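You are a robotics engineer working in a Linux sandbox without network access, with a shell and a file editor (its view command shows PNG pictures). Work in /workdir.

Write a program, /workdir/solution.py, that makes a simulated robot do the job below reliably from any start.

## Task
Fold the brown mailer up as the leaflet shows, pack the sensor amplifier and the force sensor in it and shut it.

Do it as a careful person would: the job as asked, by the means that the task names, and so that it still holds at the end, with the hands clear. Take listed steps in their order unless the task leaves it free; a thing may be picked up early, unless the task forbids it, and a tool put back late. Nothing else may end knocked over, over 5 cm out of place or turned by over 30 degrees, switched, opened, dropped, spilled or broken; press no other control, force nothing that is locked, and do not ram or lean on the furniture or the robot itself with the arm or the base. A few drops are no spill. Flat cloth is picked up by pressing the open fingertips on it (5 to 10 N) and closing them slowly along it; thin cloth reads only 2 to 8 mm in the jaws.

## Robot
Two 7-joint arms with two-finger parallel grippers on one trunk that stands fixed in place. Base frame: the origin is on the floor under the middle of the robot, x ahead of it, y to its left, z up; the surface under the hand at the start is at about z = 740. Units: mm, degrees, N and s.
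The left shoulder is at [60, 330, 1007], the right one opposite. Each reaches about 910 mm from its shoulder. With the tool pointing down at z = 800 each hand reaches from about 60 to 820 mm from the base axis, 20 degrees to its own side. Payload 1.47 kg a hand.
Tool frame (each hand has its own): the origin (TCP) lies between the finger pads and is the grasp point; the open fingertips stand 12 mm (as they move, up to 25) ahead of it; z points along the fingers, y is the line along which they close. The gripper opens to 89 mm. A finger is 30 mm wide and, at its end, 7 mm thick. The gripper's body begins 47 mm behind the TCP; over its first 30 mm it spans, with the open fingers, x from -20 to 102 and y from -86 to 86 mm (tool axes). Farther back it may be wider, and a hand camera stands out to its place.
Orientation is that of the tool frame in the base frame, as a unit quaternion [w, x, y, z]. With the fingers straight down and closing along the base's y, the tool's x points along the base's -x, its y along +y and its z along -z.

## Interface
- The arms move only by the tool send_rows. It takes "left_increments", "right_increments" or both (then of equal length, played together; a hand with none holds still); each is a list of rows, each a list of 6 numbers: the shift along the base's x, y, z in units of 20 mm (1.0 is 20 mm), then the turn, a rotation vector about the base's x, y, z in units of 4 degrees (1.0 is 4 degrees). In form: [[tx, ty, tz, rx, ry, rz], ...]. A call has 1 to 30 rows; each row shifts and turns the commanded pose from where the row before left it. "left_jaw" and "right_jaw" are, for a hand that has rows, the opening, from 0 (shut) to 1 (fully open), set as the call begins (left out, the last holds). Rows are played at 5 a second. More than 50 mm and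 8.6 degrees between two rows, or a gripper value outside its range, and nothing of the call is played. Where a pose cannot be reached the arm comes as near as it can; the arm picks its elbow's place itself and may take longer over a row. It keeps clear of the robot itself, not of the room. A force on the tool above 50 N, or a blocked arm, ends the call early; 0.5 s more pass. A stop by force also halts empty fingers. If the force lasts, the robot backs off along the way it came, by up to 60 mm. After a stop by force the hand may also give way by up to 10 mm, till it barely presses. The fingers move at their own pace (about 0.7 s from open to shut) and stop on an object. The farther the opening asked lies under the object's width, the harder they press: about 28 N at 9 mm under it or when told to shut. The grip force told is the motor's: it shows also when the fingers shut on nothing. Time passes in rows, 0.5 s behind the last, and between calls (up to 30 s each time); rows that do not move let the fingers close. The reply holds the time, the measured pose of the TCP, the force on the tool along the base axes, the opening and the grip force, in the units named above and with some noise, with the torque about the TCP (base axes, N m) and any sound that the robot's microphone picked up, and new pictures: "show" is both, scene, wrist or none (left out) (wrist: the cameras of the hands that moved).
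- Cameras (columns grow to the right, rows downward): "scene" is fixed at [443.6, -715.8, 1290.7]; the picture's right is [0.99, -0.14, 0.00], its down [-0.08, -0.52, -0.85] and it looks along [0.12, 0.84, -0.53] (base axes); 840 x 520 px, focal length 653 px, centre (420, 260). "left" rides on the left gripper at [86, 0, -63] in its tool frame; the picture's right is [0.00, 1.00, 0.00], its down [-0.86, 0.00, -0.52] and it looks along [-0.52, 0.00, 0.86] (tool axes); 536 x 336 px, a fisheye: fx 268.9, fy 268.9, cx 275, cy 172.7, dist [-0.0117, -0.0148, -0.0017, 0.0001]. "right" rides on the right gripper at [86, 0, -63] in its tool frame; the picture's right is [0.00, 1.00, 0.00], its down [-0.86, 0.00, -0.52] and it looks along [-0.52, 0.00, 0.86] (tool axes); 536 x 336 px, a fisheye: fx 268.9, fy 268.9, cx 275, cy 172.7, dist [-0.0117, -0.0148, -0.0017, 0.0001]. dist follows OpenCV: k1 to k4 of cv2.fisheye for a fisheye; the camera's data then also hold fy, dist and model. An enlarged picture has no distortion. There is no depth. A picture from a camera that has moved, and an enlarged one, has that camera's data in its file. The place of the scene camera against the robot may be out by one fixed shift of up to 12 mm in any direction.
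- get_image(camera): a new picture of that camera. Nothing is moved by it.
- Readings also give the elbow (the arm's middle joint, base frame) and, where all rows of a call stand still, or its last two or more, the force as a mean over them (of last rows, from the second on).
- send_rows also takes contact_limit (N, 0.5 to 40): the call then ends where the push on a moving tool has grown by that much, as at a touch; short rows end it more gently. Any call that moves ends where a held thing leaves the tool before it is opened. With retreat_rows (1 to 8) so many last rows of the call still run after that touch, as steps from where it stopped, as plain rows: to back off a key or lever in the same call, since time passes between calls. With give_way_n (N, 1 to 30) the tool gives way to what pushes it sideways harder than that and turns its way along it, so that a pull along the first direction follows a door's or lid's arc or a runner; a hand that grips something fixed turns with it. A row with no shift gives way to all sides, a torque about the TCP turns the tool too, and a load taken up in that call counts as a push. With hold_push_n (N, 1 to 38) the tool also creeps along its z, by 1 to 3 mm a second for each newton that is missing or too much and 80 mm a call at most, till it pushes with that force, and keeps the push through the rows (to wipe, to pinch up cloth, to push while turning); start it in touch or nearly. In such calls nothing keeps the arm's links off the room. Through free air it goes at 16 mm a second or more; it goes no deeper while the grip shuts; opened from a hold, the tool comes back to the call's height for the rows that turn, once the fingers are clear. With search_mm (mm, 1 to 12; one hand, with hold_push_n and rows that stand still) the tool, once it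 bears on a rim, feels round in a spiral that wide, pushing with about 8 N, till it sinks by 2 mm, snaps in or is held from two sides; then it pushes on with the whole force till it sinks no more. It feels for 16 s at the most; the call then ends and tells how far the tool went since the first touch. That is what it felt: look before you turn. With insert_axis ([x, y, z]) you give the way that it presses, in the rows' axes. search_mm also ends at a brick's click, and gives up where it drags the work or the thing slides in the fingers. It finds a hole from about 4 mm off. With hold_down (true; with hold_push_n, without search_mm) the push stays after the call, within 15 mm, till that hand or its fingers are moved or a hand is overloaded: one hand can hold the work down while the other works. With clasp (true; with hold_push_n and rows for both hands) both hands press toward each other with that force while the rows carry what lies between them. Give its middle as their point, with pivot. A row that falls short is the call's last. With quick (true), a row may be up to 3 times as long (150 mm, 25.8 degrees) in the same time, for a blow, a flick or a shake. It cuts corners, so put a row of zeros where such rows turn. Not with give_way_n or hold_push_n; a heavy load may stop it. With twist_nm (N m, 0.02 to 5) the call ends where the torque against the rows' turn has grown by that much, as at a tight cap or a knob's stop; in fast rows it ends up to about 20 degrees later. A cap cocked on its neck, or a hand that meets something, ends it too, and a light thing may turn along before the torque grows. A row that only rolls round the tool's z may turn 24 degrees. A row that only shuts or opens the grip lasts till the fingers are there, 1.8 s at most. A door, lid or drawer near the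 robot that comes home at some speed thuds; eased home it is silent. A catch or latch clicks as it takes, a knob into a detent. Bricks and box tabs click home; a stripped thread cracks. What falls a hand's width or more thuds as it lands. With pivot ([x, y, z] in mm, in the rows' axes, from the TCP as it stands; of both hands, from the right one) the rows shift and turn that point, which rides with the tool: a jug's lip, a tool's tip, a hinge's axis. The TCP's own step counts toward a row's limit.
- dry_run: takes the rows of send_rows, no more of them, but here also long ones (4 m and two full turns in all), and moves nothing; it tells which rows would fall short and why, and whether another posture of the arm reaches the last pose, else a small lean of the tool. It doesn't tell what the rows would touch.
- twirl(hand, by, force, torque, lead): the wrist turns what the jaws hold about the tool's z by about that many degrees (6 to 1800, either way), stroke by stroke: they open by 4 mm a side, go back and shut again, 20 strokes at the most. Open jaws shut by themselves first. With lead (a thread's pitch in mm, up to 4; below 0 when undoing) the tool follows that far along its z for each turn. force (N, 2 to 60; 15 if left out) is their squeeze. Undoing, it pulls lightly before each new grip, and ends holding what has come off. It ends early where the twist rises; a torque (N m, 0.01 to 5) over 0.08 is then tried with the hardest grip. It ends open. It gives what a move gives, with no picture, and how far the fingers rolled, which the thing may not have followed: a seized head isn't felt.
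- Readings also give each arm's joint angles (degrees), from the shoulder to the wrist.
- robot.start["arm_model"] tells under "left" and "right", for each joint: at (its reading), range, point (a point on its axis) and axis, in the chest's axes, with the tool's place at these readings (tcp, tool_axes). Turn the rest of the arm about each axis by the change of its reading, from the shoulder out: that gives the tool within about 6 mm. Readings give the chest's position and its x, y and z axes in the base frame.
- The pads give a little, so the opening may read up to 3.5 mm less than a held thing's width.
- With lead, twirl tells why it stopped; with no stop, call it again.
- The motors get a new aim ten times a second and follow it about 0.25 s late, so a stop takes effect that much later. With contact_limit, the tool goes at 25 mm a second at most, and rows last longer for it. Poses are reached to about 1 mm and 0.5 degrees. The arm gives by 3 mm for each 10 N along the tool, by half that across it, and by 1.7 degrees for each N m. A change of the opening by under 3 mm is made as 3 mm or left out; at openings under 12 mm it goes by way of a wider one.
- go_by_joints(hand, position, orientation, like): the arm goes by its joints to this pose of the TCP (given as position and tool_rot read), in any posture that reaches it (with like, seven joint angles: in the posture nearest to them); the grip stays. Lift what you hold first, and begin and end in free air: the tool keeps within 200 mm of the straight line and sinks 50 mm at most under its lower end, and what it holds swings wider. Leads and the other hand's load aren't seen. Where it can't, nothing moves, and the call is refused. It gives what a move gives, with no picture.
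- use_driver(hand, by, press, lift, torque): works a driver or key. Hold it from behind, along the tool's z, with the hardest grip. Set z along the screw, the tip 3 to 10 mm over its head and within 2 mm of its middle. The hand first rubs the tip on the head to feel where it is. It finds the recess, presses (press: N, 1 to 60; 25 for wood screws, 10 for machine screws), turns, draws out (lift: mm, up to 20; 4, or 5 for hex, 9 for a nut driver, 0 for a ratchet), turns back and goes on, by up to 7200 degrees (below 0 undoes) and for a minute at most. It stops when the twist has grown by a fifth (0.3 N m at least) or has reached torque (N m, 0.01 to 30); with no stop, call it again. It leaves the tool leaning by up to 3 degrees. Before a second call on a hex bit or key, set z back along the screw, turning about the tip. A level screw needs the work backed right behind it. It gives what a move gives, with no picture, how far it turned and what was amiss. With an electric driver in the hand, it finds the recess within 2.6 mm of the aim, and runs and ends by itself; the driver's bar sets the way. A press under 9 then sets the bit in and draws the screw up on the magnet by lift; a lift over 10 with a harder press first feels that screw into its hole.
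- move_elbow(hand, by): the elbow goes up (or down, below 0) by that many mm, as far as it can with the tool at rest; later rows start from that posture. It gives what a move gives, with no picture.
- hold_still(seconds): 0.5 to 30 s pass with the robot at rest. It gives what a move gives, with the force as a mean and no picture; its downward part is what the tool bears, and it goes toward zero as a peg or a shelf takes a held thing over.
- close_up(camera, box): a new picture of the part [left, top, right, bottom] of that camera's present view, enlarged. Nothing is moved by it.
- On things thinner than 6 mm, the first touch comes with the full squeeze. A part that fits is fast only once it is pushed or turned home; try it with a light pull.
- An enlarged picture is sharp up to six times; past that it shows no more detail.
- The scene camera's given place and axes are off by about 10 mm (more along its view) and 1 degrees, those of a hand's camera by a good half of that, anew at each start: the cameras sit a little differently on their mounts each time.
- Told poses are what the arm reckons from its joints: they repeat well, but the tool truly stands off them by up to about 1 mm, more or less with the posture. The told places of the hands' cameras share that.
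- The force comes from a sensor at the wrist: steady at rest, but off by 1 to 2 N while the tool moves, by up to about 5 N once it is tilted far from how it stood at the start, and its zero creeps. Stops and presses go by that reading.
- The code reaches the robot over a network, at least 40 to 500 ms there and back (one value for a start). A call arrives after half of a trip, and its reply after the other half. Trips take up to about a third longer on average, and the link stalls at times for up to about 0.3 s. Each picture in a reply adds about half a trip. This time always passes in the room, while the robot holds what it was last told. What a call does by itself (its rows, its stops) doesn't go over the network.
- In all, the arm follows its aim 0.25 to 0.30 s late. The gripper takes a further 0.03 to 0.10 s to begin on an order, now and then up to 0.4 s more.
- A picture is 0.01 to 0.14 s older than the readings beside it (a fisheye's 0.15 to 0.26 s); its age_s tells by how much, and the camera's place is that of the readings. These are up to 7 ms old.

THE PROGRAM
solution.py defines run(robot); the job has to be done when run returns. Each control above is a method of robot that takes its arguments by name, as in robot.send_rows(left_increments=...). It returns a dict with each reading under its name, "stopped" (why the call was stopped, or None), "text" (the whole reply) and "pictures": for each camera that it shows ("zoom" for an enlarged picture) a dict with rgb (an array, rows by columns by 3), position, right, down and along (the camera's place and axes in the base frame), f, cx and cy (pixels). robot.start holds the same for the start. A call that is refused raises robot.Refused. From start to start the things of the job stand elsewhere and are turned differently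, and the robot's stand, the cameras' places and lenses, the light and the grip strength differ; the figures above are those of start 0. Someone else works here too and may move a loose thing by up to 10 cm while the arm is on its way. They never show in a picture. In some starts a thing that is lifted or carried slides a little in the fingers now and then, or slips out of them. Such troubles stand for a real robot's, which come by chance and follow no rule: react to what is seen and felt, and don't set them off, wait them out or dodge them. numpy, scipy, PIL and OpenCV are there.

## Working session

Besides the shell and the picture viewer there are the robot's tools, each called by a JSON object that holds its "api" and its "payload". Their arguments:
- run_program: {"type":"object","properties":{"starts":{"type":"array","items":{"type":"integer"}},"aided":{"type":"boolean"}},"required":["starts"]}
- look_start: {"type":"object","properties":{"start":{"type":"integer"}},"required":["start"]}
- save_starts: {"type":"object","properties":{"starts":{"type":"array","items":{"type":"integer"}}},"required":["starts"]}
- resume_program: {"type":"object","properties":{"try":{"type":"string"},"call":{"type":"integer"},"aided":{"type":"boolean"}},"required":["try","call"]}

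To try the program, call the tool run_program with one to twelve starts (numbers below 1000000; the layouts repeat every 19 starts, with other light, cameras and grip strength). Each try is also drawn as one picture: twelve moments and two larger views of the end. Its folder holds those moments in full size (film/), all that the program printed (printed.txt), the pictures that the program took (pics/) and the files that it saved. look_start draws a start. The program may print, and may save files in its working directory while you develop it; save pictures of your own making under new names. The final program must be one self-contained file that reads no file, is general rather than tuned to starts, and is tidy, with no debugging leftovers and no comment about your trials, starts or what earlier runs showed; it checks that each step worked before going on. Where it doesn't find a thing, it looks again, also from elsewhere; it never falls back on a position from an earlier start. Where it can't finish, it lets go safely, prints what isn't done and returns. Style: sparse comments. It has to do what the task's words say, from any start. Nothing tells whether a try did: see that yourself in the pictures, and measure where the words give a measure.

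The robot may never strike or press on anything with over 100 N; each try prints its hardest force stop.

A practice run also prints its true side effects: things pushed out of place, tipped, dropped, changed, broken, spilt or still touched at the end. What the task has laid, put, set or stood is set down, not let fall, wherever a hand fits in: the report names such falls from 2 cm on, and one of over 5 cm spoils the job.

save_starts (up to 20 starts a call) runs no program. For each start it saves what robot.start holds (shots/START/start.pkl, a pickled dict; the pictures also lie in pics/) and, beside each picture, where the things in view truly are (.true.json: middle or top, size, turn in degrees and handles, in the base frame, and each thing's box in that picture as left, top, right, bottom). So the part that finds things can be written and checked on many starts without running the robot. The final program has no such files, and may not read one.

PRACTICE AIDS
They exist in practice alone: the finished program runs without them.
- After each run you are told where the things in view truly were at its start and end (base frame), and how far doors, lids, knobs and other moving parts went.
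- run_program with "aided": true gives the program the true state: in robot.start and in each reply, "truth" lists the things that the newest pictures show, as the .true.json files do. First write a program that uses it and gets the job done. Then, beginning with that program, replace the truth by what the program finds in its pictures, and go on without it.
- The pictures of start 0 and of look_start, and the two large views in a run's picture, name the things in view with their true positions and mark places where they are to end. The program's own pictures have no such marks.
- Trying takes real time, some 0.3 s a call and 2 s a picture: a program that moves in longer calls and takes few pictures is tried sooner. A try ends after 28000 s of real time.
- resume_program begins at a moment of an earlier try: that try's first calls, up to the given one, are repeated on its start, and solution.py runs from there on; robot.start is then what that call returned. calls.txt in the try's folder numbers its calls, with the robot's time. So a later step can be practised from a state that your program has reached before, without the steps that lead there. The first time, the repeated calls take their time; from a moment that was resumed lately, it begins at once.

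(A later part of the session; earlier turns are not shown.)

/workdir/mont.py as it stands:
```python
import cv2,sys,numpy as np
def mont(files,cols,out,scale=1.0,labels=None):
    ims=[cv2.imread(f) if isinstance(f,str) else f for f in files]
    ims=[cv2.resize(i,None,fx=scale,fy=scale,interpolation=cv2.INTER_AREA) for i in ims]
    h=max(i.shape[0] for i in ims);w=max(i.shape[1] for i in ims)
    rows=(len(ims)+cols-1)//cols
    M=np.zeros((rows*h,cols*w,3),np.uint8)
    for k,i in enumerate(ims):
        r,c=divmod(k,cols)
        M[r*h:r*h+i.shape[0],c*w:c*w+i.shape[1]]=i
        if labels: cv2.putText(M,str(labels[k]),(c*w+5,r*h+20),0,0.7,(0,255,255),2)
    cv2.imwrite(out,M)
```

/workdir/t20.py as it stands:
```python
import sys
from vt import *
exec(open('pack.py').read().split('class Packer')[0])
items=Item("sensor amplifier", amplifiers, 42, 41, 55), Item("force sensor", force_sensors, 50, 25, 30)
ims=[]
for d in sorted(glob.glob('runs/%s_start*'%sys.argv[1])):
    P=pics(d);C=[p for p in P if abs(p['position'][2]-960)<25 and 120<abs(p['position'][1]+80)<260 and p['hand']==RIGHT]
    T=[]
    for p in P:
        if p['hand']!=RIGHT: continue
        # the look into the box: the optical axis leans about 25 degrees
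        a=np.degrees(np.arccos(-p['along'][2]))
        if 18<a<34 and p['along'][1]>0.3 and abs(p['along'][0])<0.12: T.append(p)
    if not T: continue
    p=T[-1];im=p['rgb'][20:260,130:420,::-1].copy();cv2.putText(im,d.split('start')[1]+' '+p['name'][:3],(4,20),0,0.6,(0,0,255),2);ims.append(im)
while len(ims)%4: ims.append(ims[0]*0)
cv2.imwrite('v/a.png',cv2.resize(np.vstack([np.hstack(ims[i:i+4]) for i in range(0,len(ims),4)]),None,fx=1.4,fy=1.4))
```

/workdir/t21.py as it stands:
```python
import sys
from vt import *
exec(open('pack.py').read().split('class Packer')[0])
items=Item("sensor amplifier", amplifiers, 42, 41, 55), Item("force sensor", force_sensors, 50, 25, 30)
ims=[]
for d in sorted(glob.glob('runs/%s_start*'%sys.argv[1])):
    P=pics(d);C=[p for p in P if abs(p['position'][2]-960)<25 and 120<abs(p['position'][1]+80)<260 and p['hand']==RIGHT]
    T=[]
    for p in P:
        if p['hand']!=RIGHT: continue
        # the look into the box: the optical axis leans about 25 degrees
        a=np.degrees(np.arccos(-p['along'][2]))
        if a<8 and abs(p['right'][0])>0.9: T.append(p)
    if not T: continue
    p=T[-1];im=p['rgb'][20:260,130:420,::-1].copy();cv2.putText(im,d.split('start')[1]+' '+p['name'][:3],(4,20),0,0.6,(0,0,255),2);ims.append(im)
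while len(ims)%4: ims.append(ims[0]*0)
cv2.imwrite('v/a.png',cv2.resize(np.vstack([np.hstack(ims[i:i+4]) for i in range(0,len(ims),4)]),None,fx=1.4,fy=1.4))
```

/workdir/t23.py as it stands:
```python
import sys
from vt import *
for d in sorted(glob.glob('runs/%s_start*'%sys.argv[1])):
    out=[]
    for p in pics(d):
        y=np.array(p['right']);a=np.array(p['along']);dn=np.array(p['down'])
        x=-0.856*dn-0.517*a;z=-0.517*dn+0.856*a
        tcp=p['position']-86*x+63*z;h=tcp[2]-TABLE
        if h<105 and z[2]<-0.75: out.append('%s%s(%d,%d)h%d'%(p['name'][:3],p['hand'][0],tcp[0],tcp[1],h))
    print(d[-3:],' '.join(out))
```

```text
truly, at the start (base frame, mm): brown mailer middle [486.0, -101.0, 741.0], turned -88.0 degrees; sensor amplifier middle [630.0, 66.0, 748.0], turned -7.0 degrees; brown mailer inside top [490.0, -100.0, 742.0], turned -88.0 degrees; force sensor middle [676.0, -336.0, 749.0], turned 129.0 degrees; brown mailer right inner wall middle [491.0, -272.0, 741.0], turned to -0.0 degrees (shut 90.0, open 0.0); brown mailer left inner wall middle [481.0, 71.0, 741.0], turned to -0.0 degrees (shut 90.0, open 0.0); brown mailer right wall top middle [490.0, -242.0, 741.0], turned to -0.0 degrees (shut 90.0, open 0.0); brown mailer left wall top middle [482.0, 41.0, 741.0], turned to -0.0 degrees (shut 90.0, open 0.0); brown mailer left outer wall middle [483.0, 9.0, 741.0], turned to -0.0 degrees (shut 90.0, open 0.0); brown mailer right outer wall middle [489.0, -211.0, 741.0], turned to -0.0 degrees (shut 90.0, open 0.0); brown mailer left front ear middle [410.0, -4.0, 741.0], turned to -0.0 degrees (shut 90.0, open 0.0); brown mailer right front ear middle [416.0, -201.0, 741.0], turned to -0.0 degrees (shut 90.0, open 0.0); brown mailer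 right back ear middle [562.0, -197.0, 741.0], turned to 0.0 degrees (shut 90.0, open 0.0); brown mailer left back ear middle [556.0, 0.0, 741.0], turned to 0.0 degrees (shut 90.0, open 0.0); red bridge middle [478.0, 280.0, 745.0], turned -75.0 degrees; end cap middle [573.0, 250.0, 747.0], turned -90.0 degrees
truly, at the end (base frame, mm): brown mailer inside top [471.0, -112.0, 742.0], turned -91.0 degrees; brown mailer right wall top middle [467.0, -191.0, 799.0], turned to 87.5 degrees (shut 90.0, open 0.0); brown mailer right lid wing middle [467.0, -185.0, 775.0], turned to 89.0 degrees (shut 90.0, open 0.0); brown mailer right outer wall middle [467.0, -193.0, 770.0], turned to 89.5 degrees (shut 90.0, open 0.0); brown mailer right inner wall middle [467.0, -188.0, 771.0], turned to 91.8 degrees (shut 90.0, open 0.0); brown mailer lid middle [467.0, -112.0, 797.0], turned to 91.5 degrees (shut 90.0, open 0.0); brown mailer front wall middle [421.0, -111.0, 769.0], turned to 89.2 degrees (shut 90.0, open 0.0); brown mailer tuck flap middle [423.0, -111.0, 769.0], turned to 88.1 degrees (shut 90.0, open 0.0); brown mailer back wall middle [513.0, -112.0, 770.0], turned to 91.2 degrees (shut 90.0, open 0.0); brown mailer left wall top middle [468.0, -33.0, 799.0], turned to 93.7 degrees (shut 90.0, open 0.0); brown mailer left lid wing middle [469.0, -39.0, 775.0], turned to 89.0 degrees (shut 90.0, open 0.0); brown mailer left inner wall middle [468.0, -36.0, 770.0], turned to 85.6 degrees (shut 90.0, open 0.0); brown mailer left front ear middle [441.0, -33.0, 768.0], turned to 89.4 degrees (shut 90.0, open 0.0); brown mailer left outer wall middle [468.0, -31.0, 770.0], turned to 89.5 degrees (shut 90.0, open 0.0); holder leaflet middle [787.0, 450.0, 873.0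], turned -90.0 degrees
truly, parts that move: brown mailer right inner wall turns from 90 (shut) to 0 (open) degrees: -0 at the start, -0 to 106.3 on the way, 91.8 at the end; brown mailer left inner wall turns from 90 (shut) to 0 (open) degrees: -0 at the start, -0 to 105.9 on the way, 85.6 at the end; brown mailer right wall top turns from 90 (shut) to 0 (open) degrees: -0 at the start, -0 to 89.5 on the way, 87.5 at the end; brown mailer left wall top turns from 90 (shut) to 0 (open) degrees: -0 at the start, -0 to 101.1 on the way, 93.7 at the end; brown mailer left outer wall turns from 90 (shut) to 0 (open) degrees: -0 at the start, -2.7 to 90.5 on the way, 89.5 at the end; brown mailer right outer wall turns from 90 (shut) to 0 (open) degrees: -0 at the start, -2.8 to 90.5 on the way, 89.5 at the end; brown mailer left front ear turns from 90 (shut) to 0 (open) degrees: -0 at the start, -6.1 to 144.3 on the way, 89.4 at the end; brown mailer right front ear turns from 90 (shut) to 0 (open) degrees: -0 at the start, -6.1 to 144.9 on the way, 89.4 at the end
The mailer is folded, packed and shut.

start 173: the program ran to its end; ended at 856 s after 431 calls; force stops 0; side effects: none; picture: runs/084_start173/film.png
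truly, at the start (base frame, mm): brown mailer middle [588.0, -48.0, 741.0], turned -128.0 degrees; sensor amplifier middle [712.0, 263.0, 748.0], turned 139.0 degrees; brown mailer inside top [592.0, -51.0, 742.0], turned -128.0 degrees; force sensor middle [705.0, -188.0, 751.0], turned 71.0 degrees; brown mailer right inner wall middle [482.0, -183.0, 741.0], turned to -0.0 degrees (shut 90.0, open 0.0); brown mailer right wall top middle [501.0, -159.0, 741.0], turned to -0.0 degrees (shut 90.0, open 0.0); brown mailer right outer wall middle [520.0, -135.0, 741.0], turned to 0.0 degrees (shut 90.0, open 0.0); brown mailer right back ear middle [585.0, -171.0, 741.0], turned to 0.0 degrees (shut 90.0, open 0.0); brown mailer right lid wing middle [648.0, -214.0, 741.0], turned to 0.0 degrees (shut 90.0, open 0.0); brown mailer right front ear middle [470.0, -80.0, 741.0], turned to -0.0 degrees (shut 90.0, open 0.0); brown mailer left front ear middle [592.0, 74.0, 741.0], turned to -0.0 degrees (shut 90.0, open 0.0); red bridge middle [628.0, 430.0, 745.0], turned -75.0 degrees; brown mailer back wall middle [647.0, -95.0, 741.0], turned to -0.0 degrees (shut 90.0, open 0.0); brown mailer front wall middle [530.0, -2.0, 741.0], turned to -0.0 degrees (shut 90.0, open 0.0); brown mailer lid middle [705.0, -140.0, 741.0], turned to -0.0 degrees (shut 90.0, open 0.0); brown mailer left inner wall middle [695.0, 87.0, 741.0], turned to -0.0 degrees (shut 90.0, open 0.0)
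truly, at the end (base frame, mm): brown mailer inside top [506.0, -54.0, 742.0], turned -92.0 degrees; brown mailer right wall top middle [500.0, -132.0, 799.0], turned to 87.5 degrees (shut 90.0, open 0.0); brown mailer right lid wing middle [500.0, -126.0, 775.0], turned to 89.0 degrees (shut 90.0, open 0.0); brown mailer right outer wall middle [499.0, -135.0, 770.0], turned to 89.5 degrees (shut 90.0, open 0.0); brown mailer right inner wall middle [500.0, -129.0, 771.0], turned to 91.8 degrees (shut 90.0, open 0.0); brown mailer lid middle [502.0, -54.0, 797.0], turned to 91.5 degrees (shut 90.0, open 0.0); brown mailer front wall middle [456.0, -52.0, 769.0], turned to 89.2 degrees (shut 90.0, open 0.0); brown mailer tuck flap middle [458.0, -52.0, 769.0], turned to 88.1 degrees (shut 90.0, open 0.0); brown mailer left wall top middle [505.0, 25.0, 799.0], turned to 94.3 degrees (shut 90.0, open 0.0); brown mailer back wall middle [548.0, -55.0, 770.0], turned to 91.2 degrees (shut 90.0, open 0.0); brown mailer left outer wall middle [505.0, 27.0, 770.0], turned to 89.6 degrees (shut 90.0, open 0.0); brown mailer left lid wing middle [505.0, 19.0, 775.0], turned to 89.3 degrees (shut 90.0, open 0.0); red bridge middle [628.0, 430.0, 745.0], turned -75.0 degrees; end cap middle [723.0, 400.0, 747.0], turned -90.0 degrees; end cap middle [723.0, 455.0, 747.0], turned -90.0 degrees; drive cover middle [698.0, -529.0, 749.0], turned -115.0 degrees
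truly, parts that move: brown mailer right inner wall turns from 90 (shut) to 0 (open) degrees: -0 at the start, -0 to 106.7 on the way, 91.8 at the end; brown mailer right wall top turns from 90 (shut) to 0 (open) degrees: -0 at the start, -0 to 89.8 on the way, 87.5 at the end; brown mailer right outer wall turns from 90 (shut) to 0 (open) degrees: 0 at the start, -2.6 to 90.5 on the way, 89.5 at the end; brown mailer right back ear turns from 90 (shut) to 0 (open) degrees: 0 at the start, 0 to 145.6 on the way, 89.4 at the end; brown mailer right lid wing turns from 90 (shut) to 0 (open) degrees: 0 at the start, -0.2 to 149.4 on the way, 89 at the end; brown mailer right front ear turns from 90 (shut) to 0 (open) degrees: -0 at the start, -3.9 to 143.2 on the way, 89.4 at the end; brown mailer left front ear turns from 90 (shut) to 0 (open) degrees: -0 at the start, -4.1 to 142.3 on the way, 89.4 at the end; brown mailer back wall turns from 90 (shut) to 0 (open) degrees: -0 at the start, -0.1 to 91.4 on the way, 91.2 at the end
The mailer is folded, packed and shut.

start 174: the program ran to its end; ended at 733 s after 357 calls; force stops 0; side effects: none; picture: runs/084_start174/film.png
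truly, at the start (base frame, mm): brown mailer middle [510.0, 39.0, 741.0], turned -129.0 degrees; sensor amplifier middle [723.0, 140.0, 748.0], turned -111.0 degrees; brown mailer inside top [513.0, 37.0, 742.0], turned -129.0 degrees; force sensor middle [726.0, -203.0, 749.0], turned -150.0 degrees; red bridge middle [528.0, 380.0, 745.0], turned -75.0 degrees; end cap middle [623.0, 350.0, 747.0], turned -90.0 degrees; lobed disc middle [543.0, -694.0, 745.0], turned -70.0 degrees; end cap middle [623.0, 405.0, 747.0], turned -90.0 degrees; brass cam middle [532.0, -777.0, 751.0], turned -117.0 degrees; brown mailer left front ear middle [514.0, 162.0, 741.0], turned to -0.0 degrees (shut 90.0, open 0.0); brown mailer left inner wall middle [617.0, 174.0, 741.0], turned to -0.0 degrees (shut 90.0, open 0.0); brown mailer left wall top middle [598.0, 150.0, 741.0], turned to -0.0 degrees (shut 90.0, open 0.0); output flange middle [633.0, -700.0, 767.0], turned -90.0 degrees; drive cover middle [598.0, -579.0, 749.0], turned -115.0 degrees; brown mailer left outer wall middle [579.0, 125.0, 741.0], turned to -0.0 degrees (shut 90.0, open 0.0); cam bearing middle [603.0, -775.0, 745.0], turned -90.0 degrees
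truly, at the end (base frame, mm): brown mailer inside top [468.0, -55.0, 742.0], turned -91.0 degrees; brown mailer right wall top middle [463.0, -134.0, 799.0], turned to 87.6 degrees (shut 90.0, open 0.0); brown mailer right lid wing middle [463.0, -128.0, 775.0], turned to 89.0 degrees (shut 90.0, open 0.0); brown mailer right outer wall middle [463.0, -136.0, 770.0], turned to 89.5 degrees (shut 90.0, open 0.0); brown mailer right inner wall middle [463.0, -131.0, 771.0], turned to 91.7 degrees (shut 90.0, open 0.0); brown mailer lid middle [464.0, -55.0, 797.0], turned to 91.5 degrees (shut 90.0, open 0.0); brown mailer front wall middle [418.0, -54.0, 769.0], turned to 89.2 degrees (shut 90.0, open 0.0); brown mailer tuck flap middle [420.0, -54.0, 769.0], turned to 88.1 degrees (shut 90.0, open 0.0); brown mailer left wall top middle [466.0, 23.0, 799.0], turned to 94.0 degrees (shut 90.0, open 0.0); brown mailer back wall middle [510.0, -56.0, 770.0], turned to 91.2 degrees (shut 90.0, open 0.0); brown mailer left outer wall middle [466.0, 26.0, 770.0], turned to 89.6 degrees (shut 90.0, open 0.0); brown mailer left lid wing middle [466.0, 17.0, 775.0], turned to 89.0 degrees (shut 90.0, open 0.0); holder base middle [578.0, 550.0, 806.0], turned -90.0 degrees; drive cover middle [598.0, -579.0, 749.0], turned -115.0 degrees
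truly, parts that move: brown mailer left front ear turns from 90 (shut) to 0 (open) degrees: -0 at the start, -4.9 to 145.3 on the way, 89.4 at the end; brown mailer left inner wall turns from 90 (shut) to 0 (open) degrees: -0 at the start, -0 to 106.7 on the way, 85.3 at the end; brown mailer left wall top turns from 90 (shut) to 0 (open) degrees: -0 at the start, -0 to 103.8 on the way, 94 at the end; brown mailer left outer wall turns from 90 (shut) to 0 (open) degrees: -0 at the start, -3.1 to 90.4 on the way, 89.6 at the end; brown mailer front wall turns from 90 (shut) to 0 (open) degrees: 0 at the start, -32.9 to 142 on the way, 89.2 at the end; brown mailer right inner wall turns from 90 (shut) to 0 (open) degrees: -0 at the start, -0 to 107.1 on the way, 91.7 at the end; brown mailer right lid wing turns from 90 (shut) to 0 (open) degrees: 0 at the start, -0.2 to 150.8 on the way, 89 at the end; brown mailer right back ear turns from 90 (shut) to 0 (open) degrees: 0 at the start, 0 to 144.7 on the way, 89.4 at the end
The mailer is folded, packed and shut.

start 175: the program ran to its end; ended at 833 s after 501 calls; force stops 0; side effects: none; picture: runs/084_start175/film.png
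truly, at the start (base frame, mm): brown mailer middle [490.0, -86.0, 741.0], turned -130.0 degrees; sensor amplifier middle [556.0, 241.0, 748.0], turned 156.0 degrees; brown mailer inside top [493.0, -88.0, 742.0], turned -130.0 degrees; force sensor middle [544.0, -281.0, 751.0], turned 60.0 degrees; brown mailer left front ear middle [496.0, 37.0, 741.0], turned to -0.0 degrees (shut 90.0, open 0.0); brown mailer front wall middle [432.0, -38.0, 741.0], turned to 0.0 degrees (shut 90.0, open 0.0); brown mailer left wall top middle [580.0, 23.0, 741.0], turned to -0.0 degrees (shut 90.0, open 0.0); brown mailer left inner wall middle [599.0, 47.0, 741.0], turned to -0.0 degrees (shut 90.0, open 0.0); brown mailer left outer wall middle [560.0, -1.0, 741.0], turned to -0.0 degrees (shut 90.0, open 0.0); brown mailer right inner wall middle [380.0, -218.0, 741.0], turned to -0.0 degrees (shut 90.0, open 0.0); brown mailer right wall top middle [400.0, -195.0, 741.0], turned to -0.0 degrees (shut 90.0, open 0.0); brown mailer right back ear middle [483.0, -208.0, 741.0], turned to 0.0 degrees (shut 90.0, open 0.0); brown mailer right outer wall middle [420.0, -170.0, 741.0], turned to -0.0 degrees (shut 90.0, open 0.0); red bridge middle [528.0, 380.0, 745.0], turned -75.0 degrees; brown mailer right lid wing middle [545.0, -253.0, 741.0], turned to -0.0 degrees (shut 90.0, open 0.0); brown mailer left back ear middle [609.0, -57.0, 741.0], turned to 0.0 degrees (shut 90.0, open 0.0)
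truly, at the end (base frame, mm): brown mailer inside top [463.0, -52.0, 742.0], turned -93.0 degrees; brown mailer right wall top middle [456.0, -131.0, 799.0], turned to 89.4 degrees (shut 90.0, open 0.0); brown mailer right lid wing middle [456.0, -125.0, 775.0], turned to 89.0 degrees (shut 90.0, open 0.0); brown mailer right outer wall middle [456.0, -133.0, 770.0], turned to 89.5 degrees (shut 90.0, open 0.0); brown mailer right inner wall middle [456.0, -128.0, 771.0], turned to 89.9 degrees (shut 90.0, open 0.0); red bridge middle [528.0, 380.0, 745.0], turned -75.0 degrees; brown mailer lid middle [459.0, -52.0, 797.0], turned to 91.5 degrees (shut 90.0, open 0.0); brown mailer left wall top middle [463.0, 27.0, 799.0], turned to 94.3 degrees (shut 90.0, open 0.0); brown mailer front wall middle [413.0, -50.0, 769.0], turned to 89.2 degrees (shut 90.0, open 0.0); brown mailer tuck flap middle [415.0, -50.0, 769.0], turned to 88.1 degrees (shut 90.0, open 0.0); end cap middle [623.0, 350.0, 747.0], turned -90.0 degrees; brown mailer back wall middle [505.0, -54.0, 770.0], turned to 91.2 degrees (shut 90.0, open 0.0); brown mailer left outer wall middle [463.0, 29.0, 770.0], turned to 89.6 degrees (shut 90.0, open 0.0); brown mailer left lid wing middle [463.0, 21.0, 775.0], turned to 89.0 degrees (shut 90.0, open 0.0); end cap middle [623.0, 405.0, 747.0], turned -90.0 degrees; holder base middle [578.0, 550.0, 806.0], turned -90.0 degrees
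truly, parts that move: brown mailer left front ear turns from 90 (shut) to 0 (open) degrees: -0 at the start, -4.5 to 145.7 on the way, 89.4 at the end; brown mailer front wall turns from 90 (shut) to 0 (open) degrees: 0 at the start, -34.6 to 141.6 on the way, 89.2 at the end; brown mailer left wall top turns from 90 (shut) to 0 (open) degrees: -0 at the start, -0 to 103.8 on the way, 94.3 at the end; brown mailer left inner wall turns from 90 (shut) to 0 (open) degrees: -0 at the start, -0 to 104.7 on the way, 85 at the end; brown mailer left outer wall turns from 90 (shut) to 0 (open) degrees: -0 at the start, -3.2 to 90.4 on the way, 89.6 at the end; brown mailer right inner wall turns from 90 (shut) to 0 (open) degrees: -0 at the start, -0 to 106.7 on the way, 89.9 at the end; brown mailer right wall top turns from 90 (shut) to 0 (open) degrees: -0 at the start, -0 to 89.7 on the way, 89.4 at the end; brown mailer right back ear turns from 90 (shut) to 0 (open) degrees: 0 at the start, 0 to 143.7 on the way, 89.4 at the end
The mailer is folded, packed and shut.
```

```bash
cd /workdir; python3 t20.py 084; cp v/a.png v/shut.png; python3 t21.py 084; cp v/a.png v/packed.png; python3 t23.py 084 | sed -E 's/[0-9]{3}[lr]\([-0-9,]+\)h9[1-7] ?//g'; md5sum solution.py old/v083/solution.py; grep -nE "open\(|pickle|truth|DEV|import " solution.py
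```

```text
164 029r(666,-141)h104 035r(665,-144)h31 040r(680,-165)h60 106l(639,251)h104 111l(640,253)h31 116l(433,326)h62 348l(433,327)h31 369r(683,-165)h104 374r(682,-166)h31
165 029r(693,-218)h104 035r(694,-216)h31 040r(679,-266)h61 138l(545,199)h104 148l(544,200)h104 158l(619,237)h32 163l(436,319)h62 392l(435,322)h32 413r(680,-268)h103 418r(680,-266)h30
166 030l(656,173)h104 036l(656,174)h31 041l(465,320)h62 305l(464,320)h104 310l(465,322)h31 332r(753,-187)h104 337r(753,-187)h30
167 098r(587,-208)h103 103r(588,-207)h31 108r(649,-240)h60 342l(697,249)h104 347l(697,249)h31 369r(649,-241)h103 374r(650,-240)h31
168 093l(633,184)h104 099l(633,186)h32 104l(426,325)h61 113r(670,-121)h104 119r(670,-121)h31 124r(634,-255)h61 356l(425,327)h31 377r(630,-256)h103 383r(631,-256)h31
169 029r(659,-116)h103 035r(664,-116)h30 040r(684,-163)h60 114l(736,333)h32 118l(609,334)h62 345l(604,332)h104 351l(604,333)h31 372r(680,-166)h103 377r(686,-163)h30
170 029l(514,116)h104 035l(514,117)h31 040l(417,385)h61 107r(645,-323)h104 112r(647,-325)h30 117r(665,-324)h61 349l(417,385)h31 370r(661,-322)h104 384r(697,-259)h104 389r(698,-259)h31
171 030r(611,-270)h103 036r(613,-271)h30 041r(635,-289)h61 109l(638,225)h104 115l(639,225)h32 120l(412,330)h61 347l(414,329)h104 352l(414,330)h32 374r(629,-289)h103 383r(632,-290)h104 392r(549,-329)h103 398r(548,-330)h31
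172 030l(623,65)h104 041l(627,63)h104 046l(684,100)h104 052l(683,100)h31 057l(658,164)h61 328l(655,163)h103 333l(658,164)h31 354r(667,-334)h104 359r(672,-332)h31
173 103l(711,266)h32 108l(519,326)h62 117r(641,-99)h103 123r(644,-98)h30 128r(675,-214)h60 359l(513,328)h31 380r(673,-214)h103 386r(672,-216)h31
174 273l(720,131)h104 278l(719,133)h32 299r(718,-204)h104 305r(719,-201)h31
175 165l(555,242)h32 169l(425,323)h61 178r(613,-198)h103 184r(614,-195)h31 188r(633,-234)h61 416l(428,323)h32 437r(631,-235)h103 446r(632,-233)h104 450r(693,-250)h104 455r(693,-251)h31
667bbbecd835a29f84006017855ec465  solution.py
667bbbecd835a29f84006017855ec465  old/v083/solution.py
2:from contextlib import suppress
4:import cv2
5:import numpy as np
6:from scipy import ndimage
7:from scipy.spatial.transform import Rotation
```

View /workdir/v/shut.png

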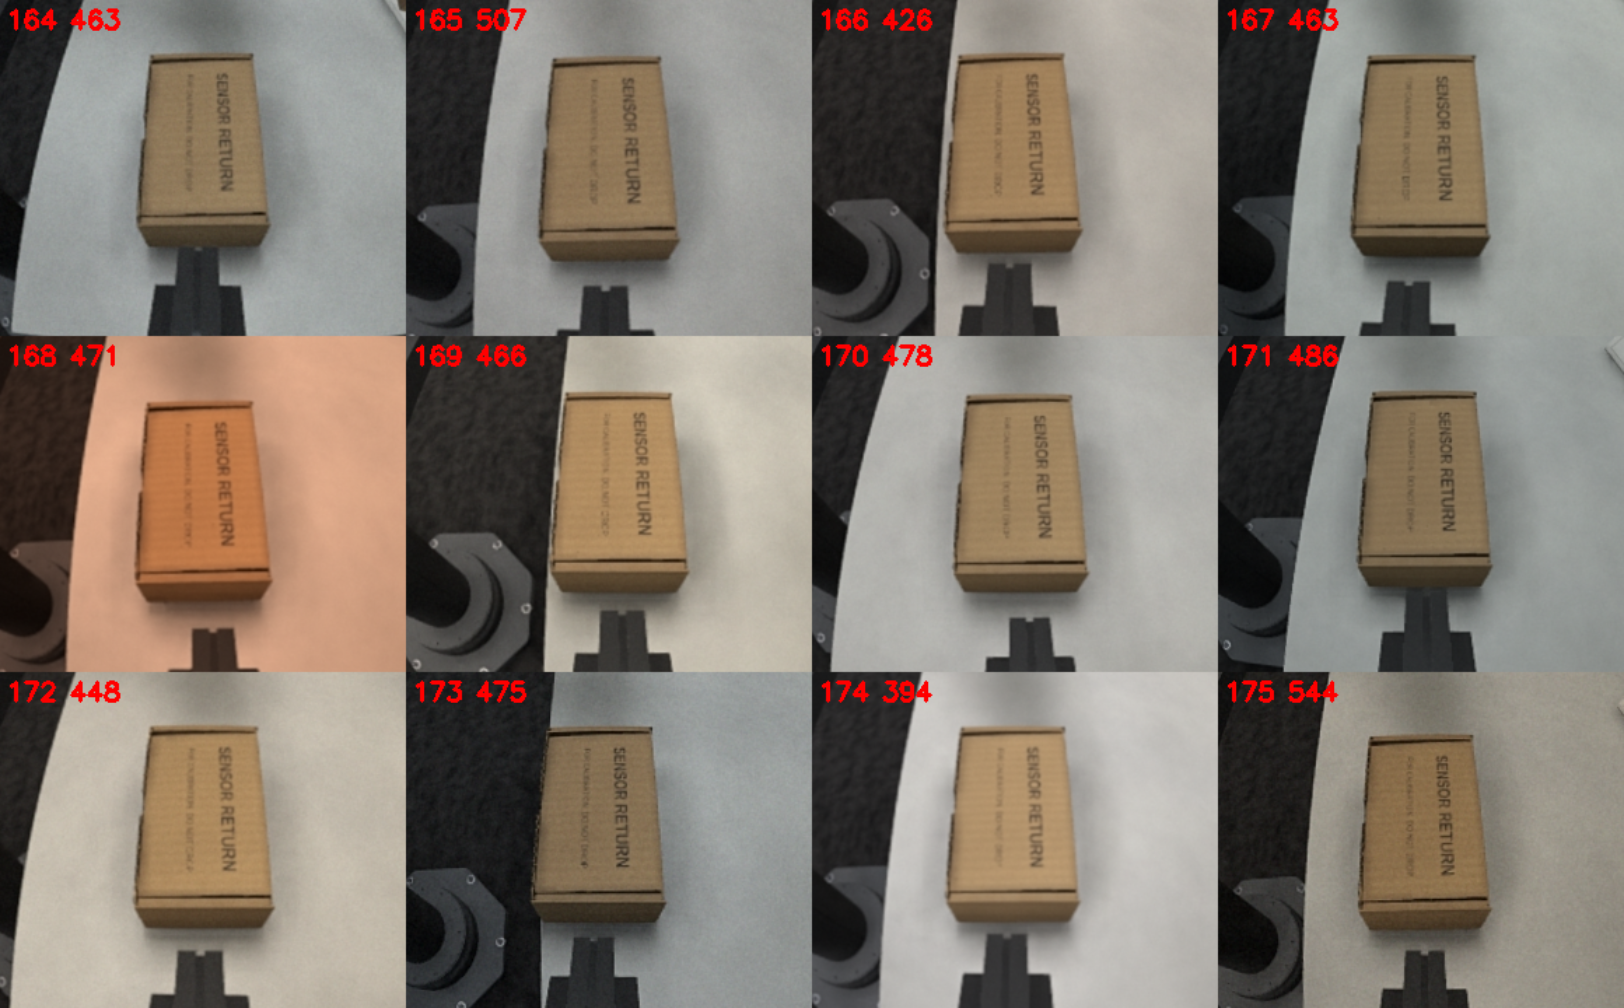

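View /workdir/v/packed.png

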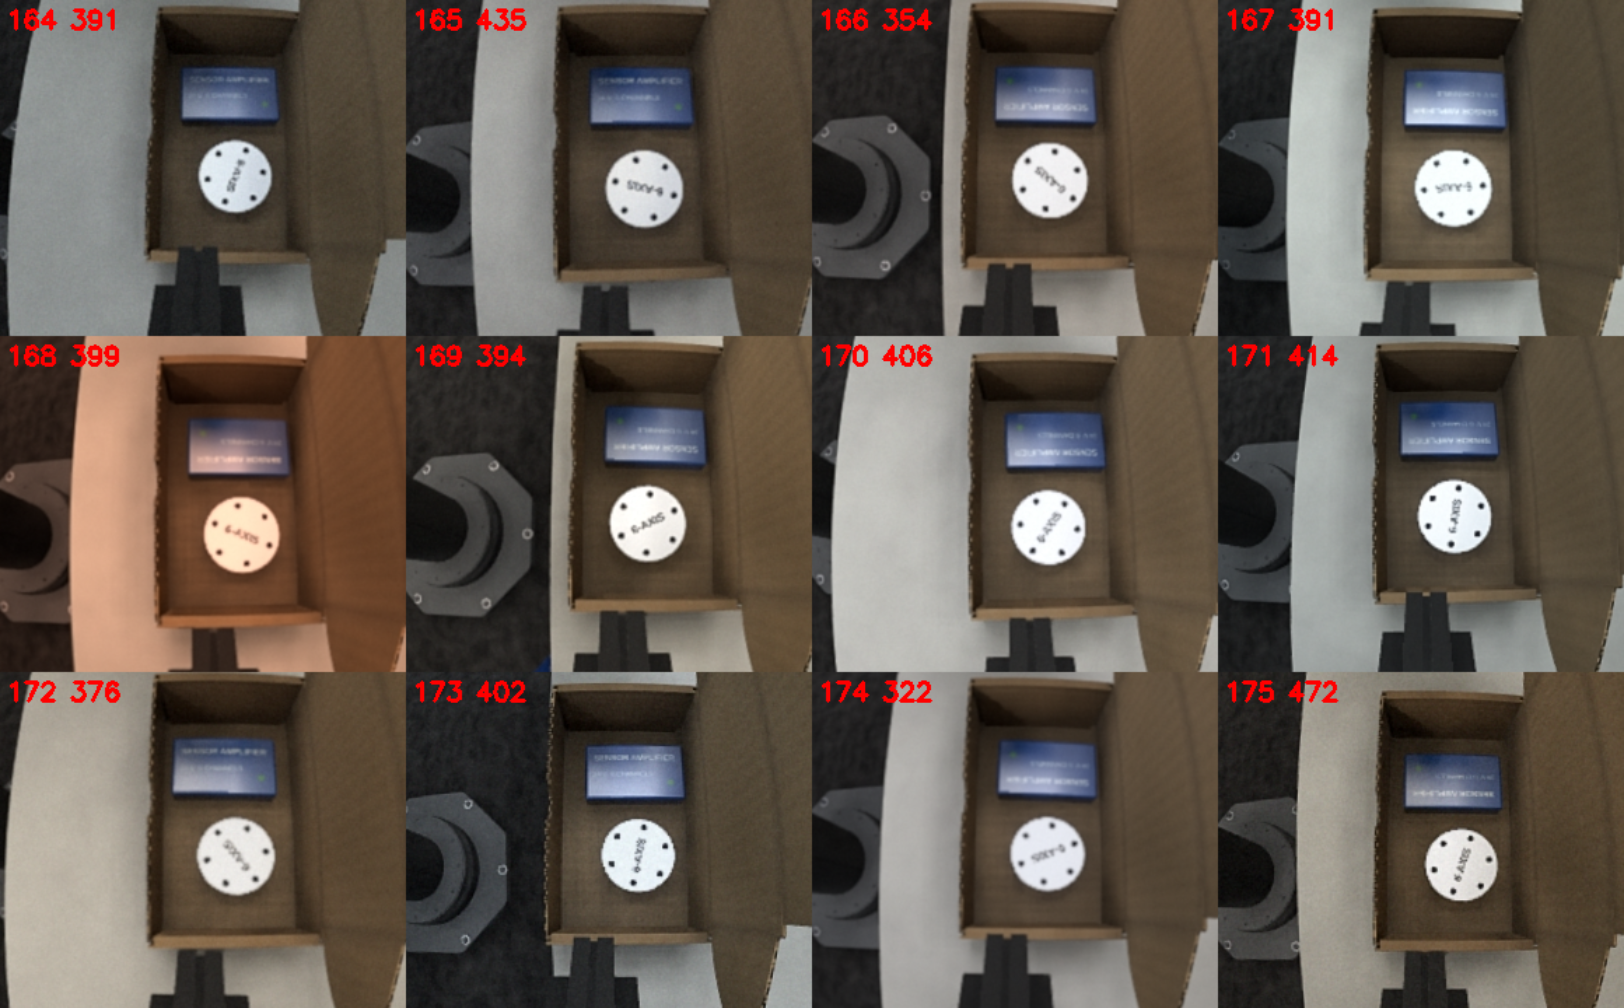

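```bash
cd /workdir && ls runs/083_start159/pics | sed -n 28,50p | tr '\n' ' '; sed -n 104,122p runs/083_start159/calls.txt | tr '\n' ';'; cat > t24.py <<'E'
from vt import *
S=[('083_start159',['108_left','113_left','147_left']),('083_start153',['030_left','041_left']),('083_start158',['307_left','320_left']),('083_start162',['395_right','404_right']),('083_start163',['050_right','061_right']),('084_start165',['138_left','148_left']),('084_start170',['370_right','384_right']),('084_start171',['374_right','383_right']),('084_start172',['030_left','041_left']),('084_start175',['437_right','446_right'])]
ims=[]
for d,L in S:
    for n in L:
        im=cv2.resize(cv2.imread('runs/%s/pics/%s.png'%(d,n)),None,fx=.62,fy=.62,interpolation=cv2.INTER_AREA);cv2.putText(im,d[-3:]+' '+n[:3],(4,20),0,0.6,(0,0,255),2);ims.append(im)
    if len(L)==3: ims.append(ims[0]*0)
while len(ims)%4: ims.append(ims[0]*0)
cv2.imwrite('v/a.png',np.vstack([np.hstack(ims[i:i+4]) for i in range(0,len(ims),4)]))
E
python3 t24.py
```

```text
039_right.png 052_left.json 052_left.png 053_right.json 053_right.png 057_left.json 057_left.png 058_right.json 058_right.png 062_left.json 062_left.png 063_right.json 063_right.png 067_left.json 067_left.png 068_right.json 068_right.png 086_left.json 086_left.png 087_right.json 087_right.png 091_left.json 091_left.png 104 166.6 s get_image;105 168.7 s send_rows;106 169.9 s hold_still;107 170.0 s get_image;108 170.2 s get_image;109 174.5 s send_rows;110 175.8 s hold_still;111 175.9 s get_image;112 176.1 s get_image;113 179.2 s send_rows;114 180.4 s hold_still;115 180.5 s get_image;116 180.7 s get_image;117 183.6 s send_rows;118 189.7 s send_rows;119 195.2 s send_rows;120 196.4 s hold_still;121 196.5 s get_image;122 197.9 s send_rows;
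```

View /workdir/v/a.png

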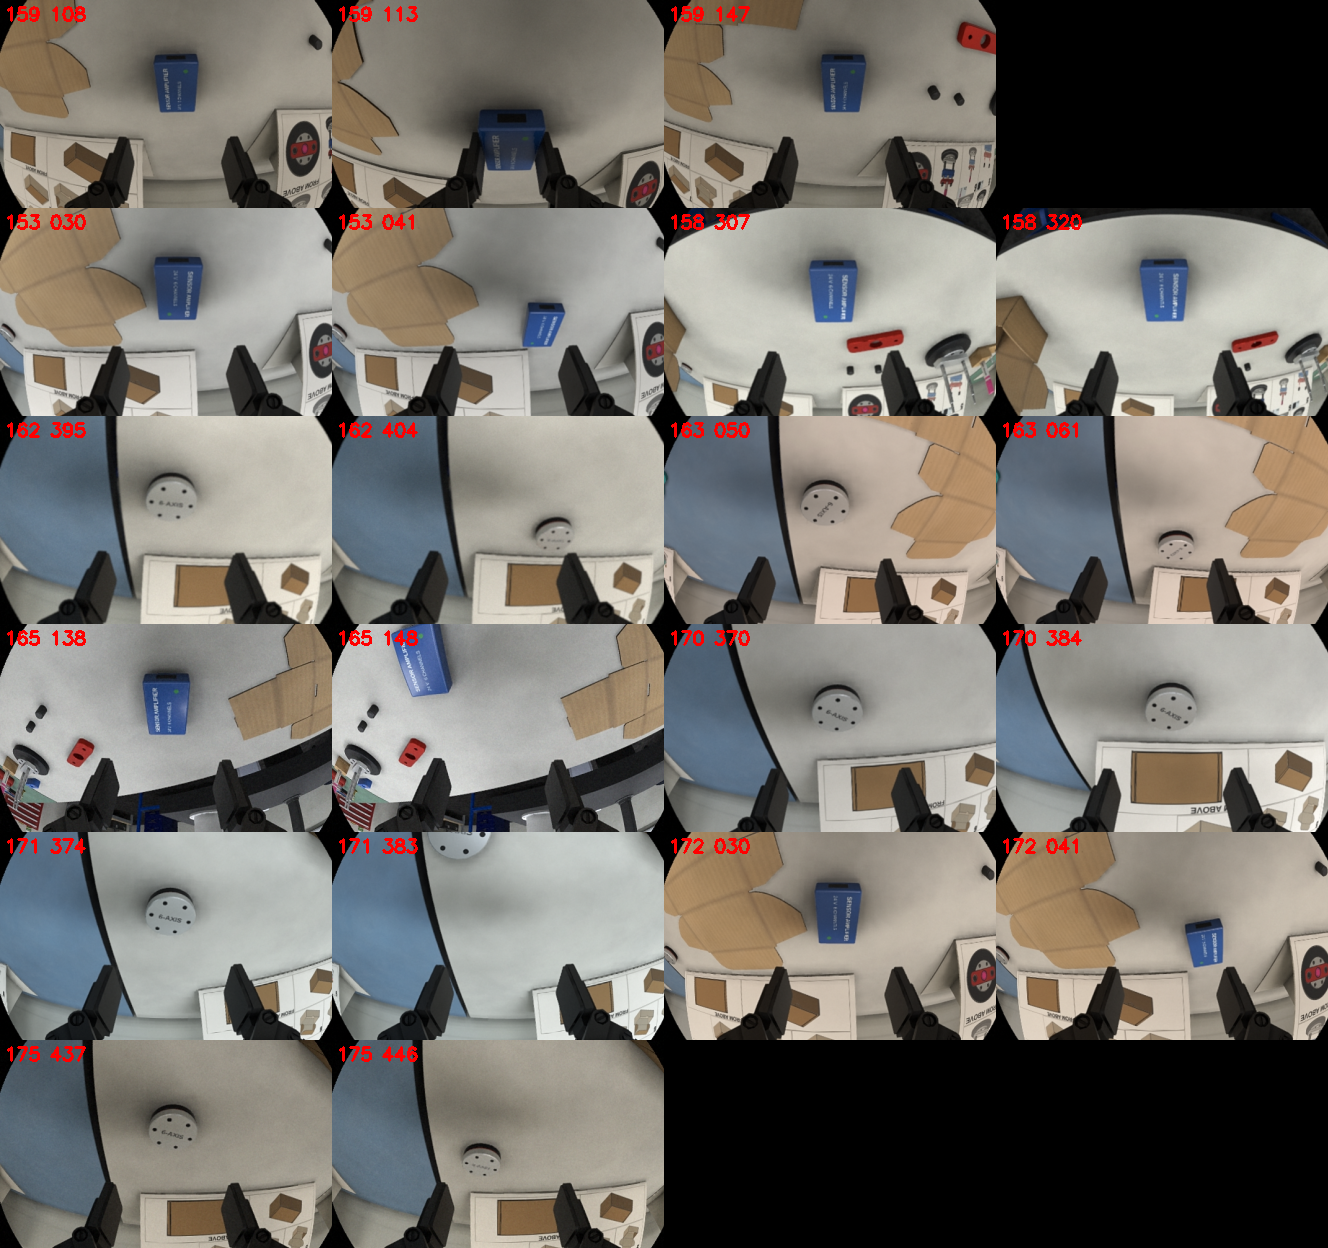

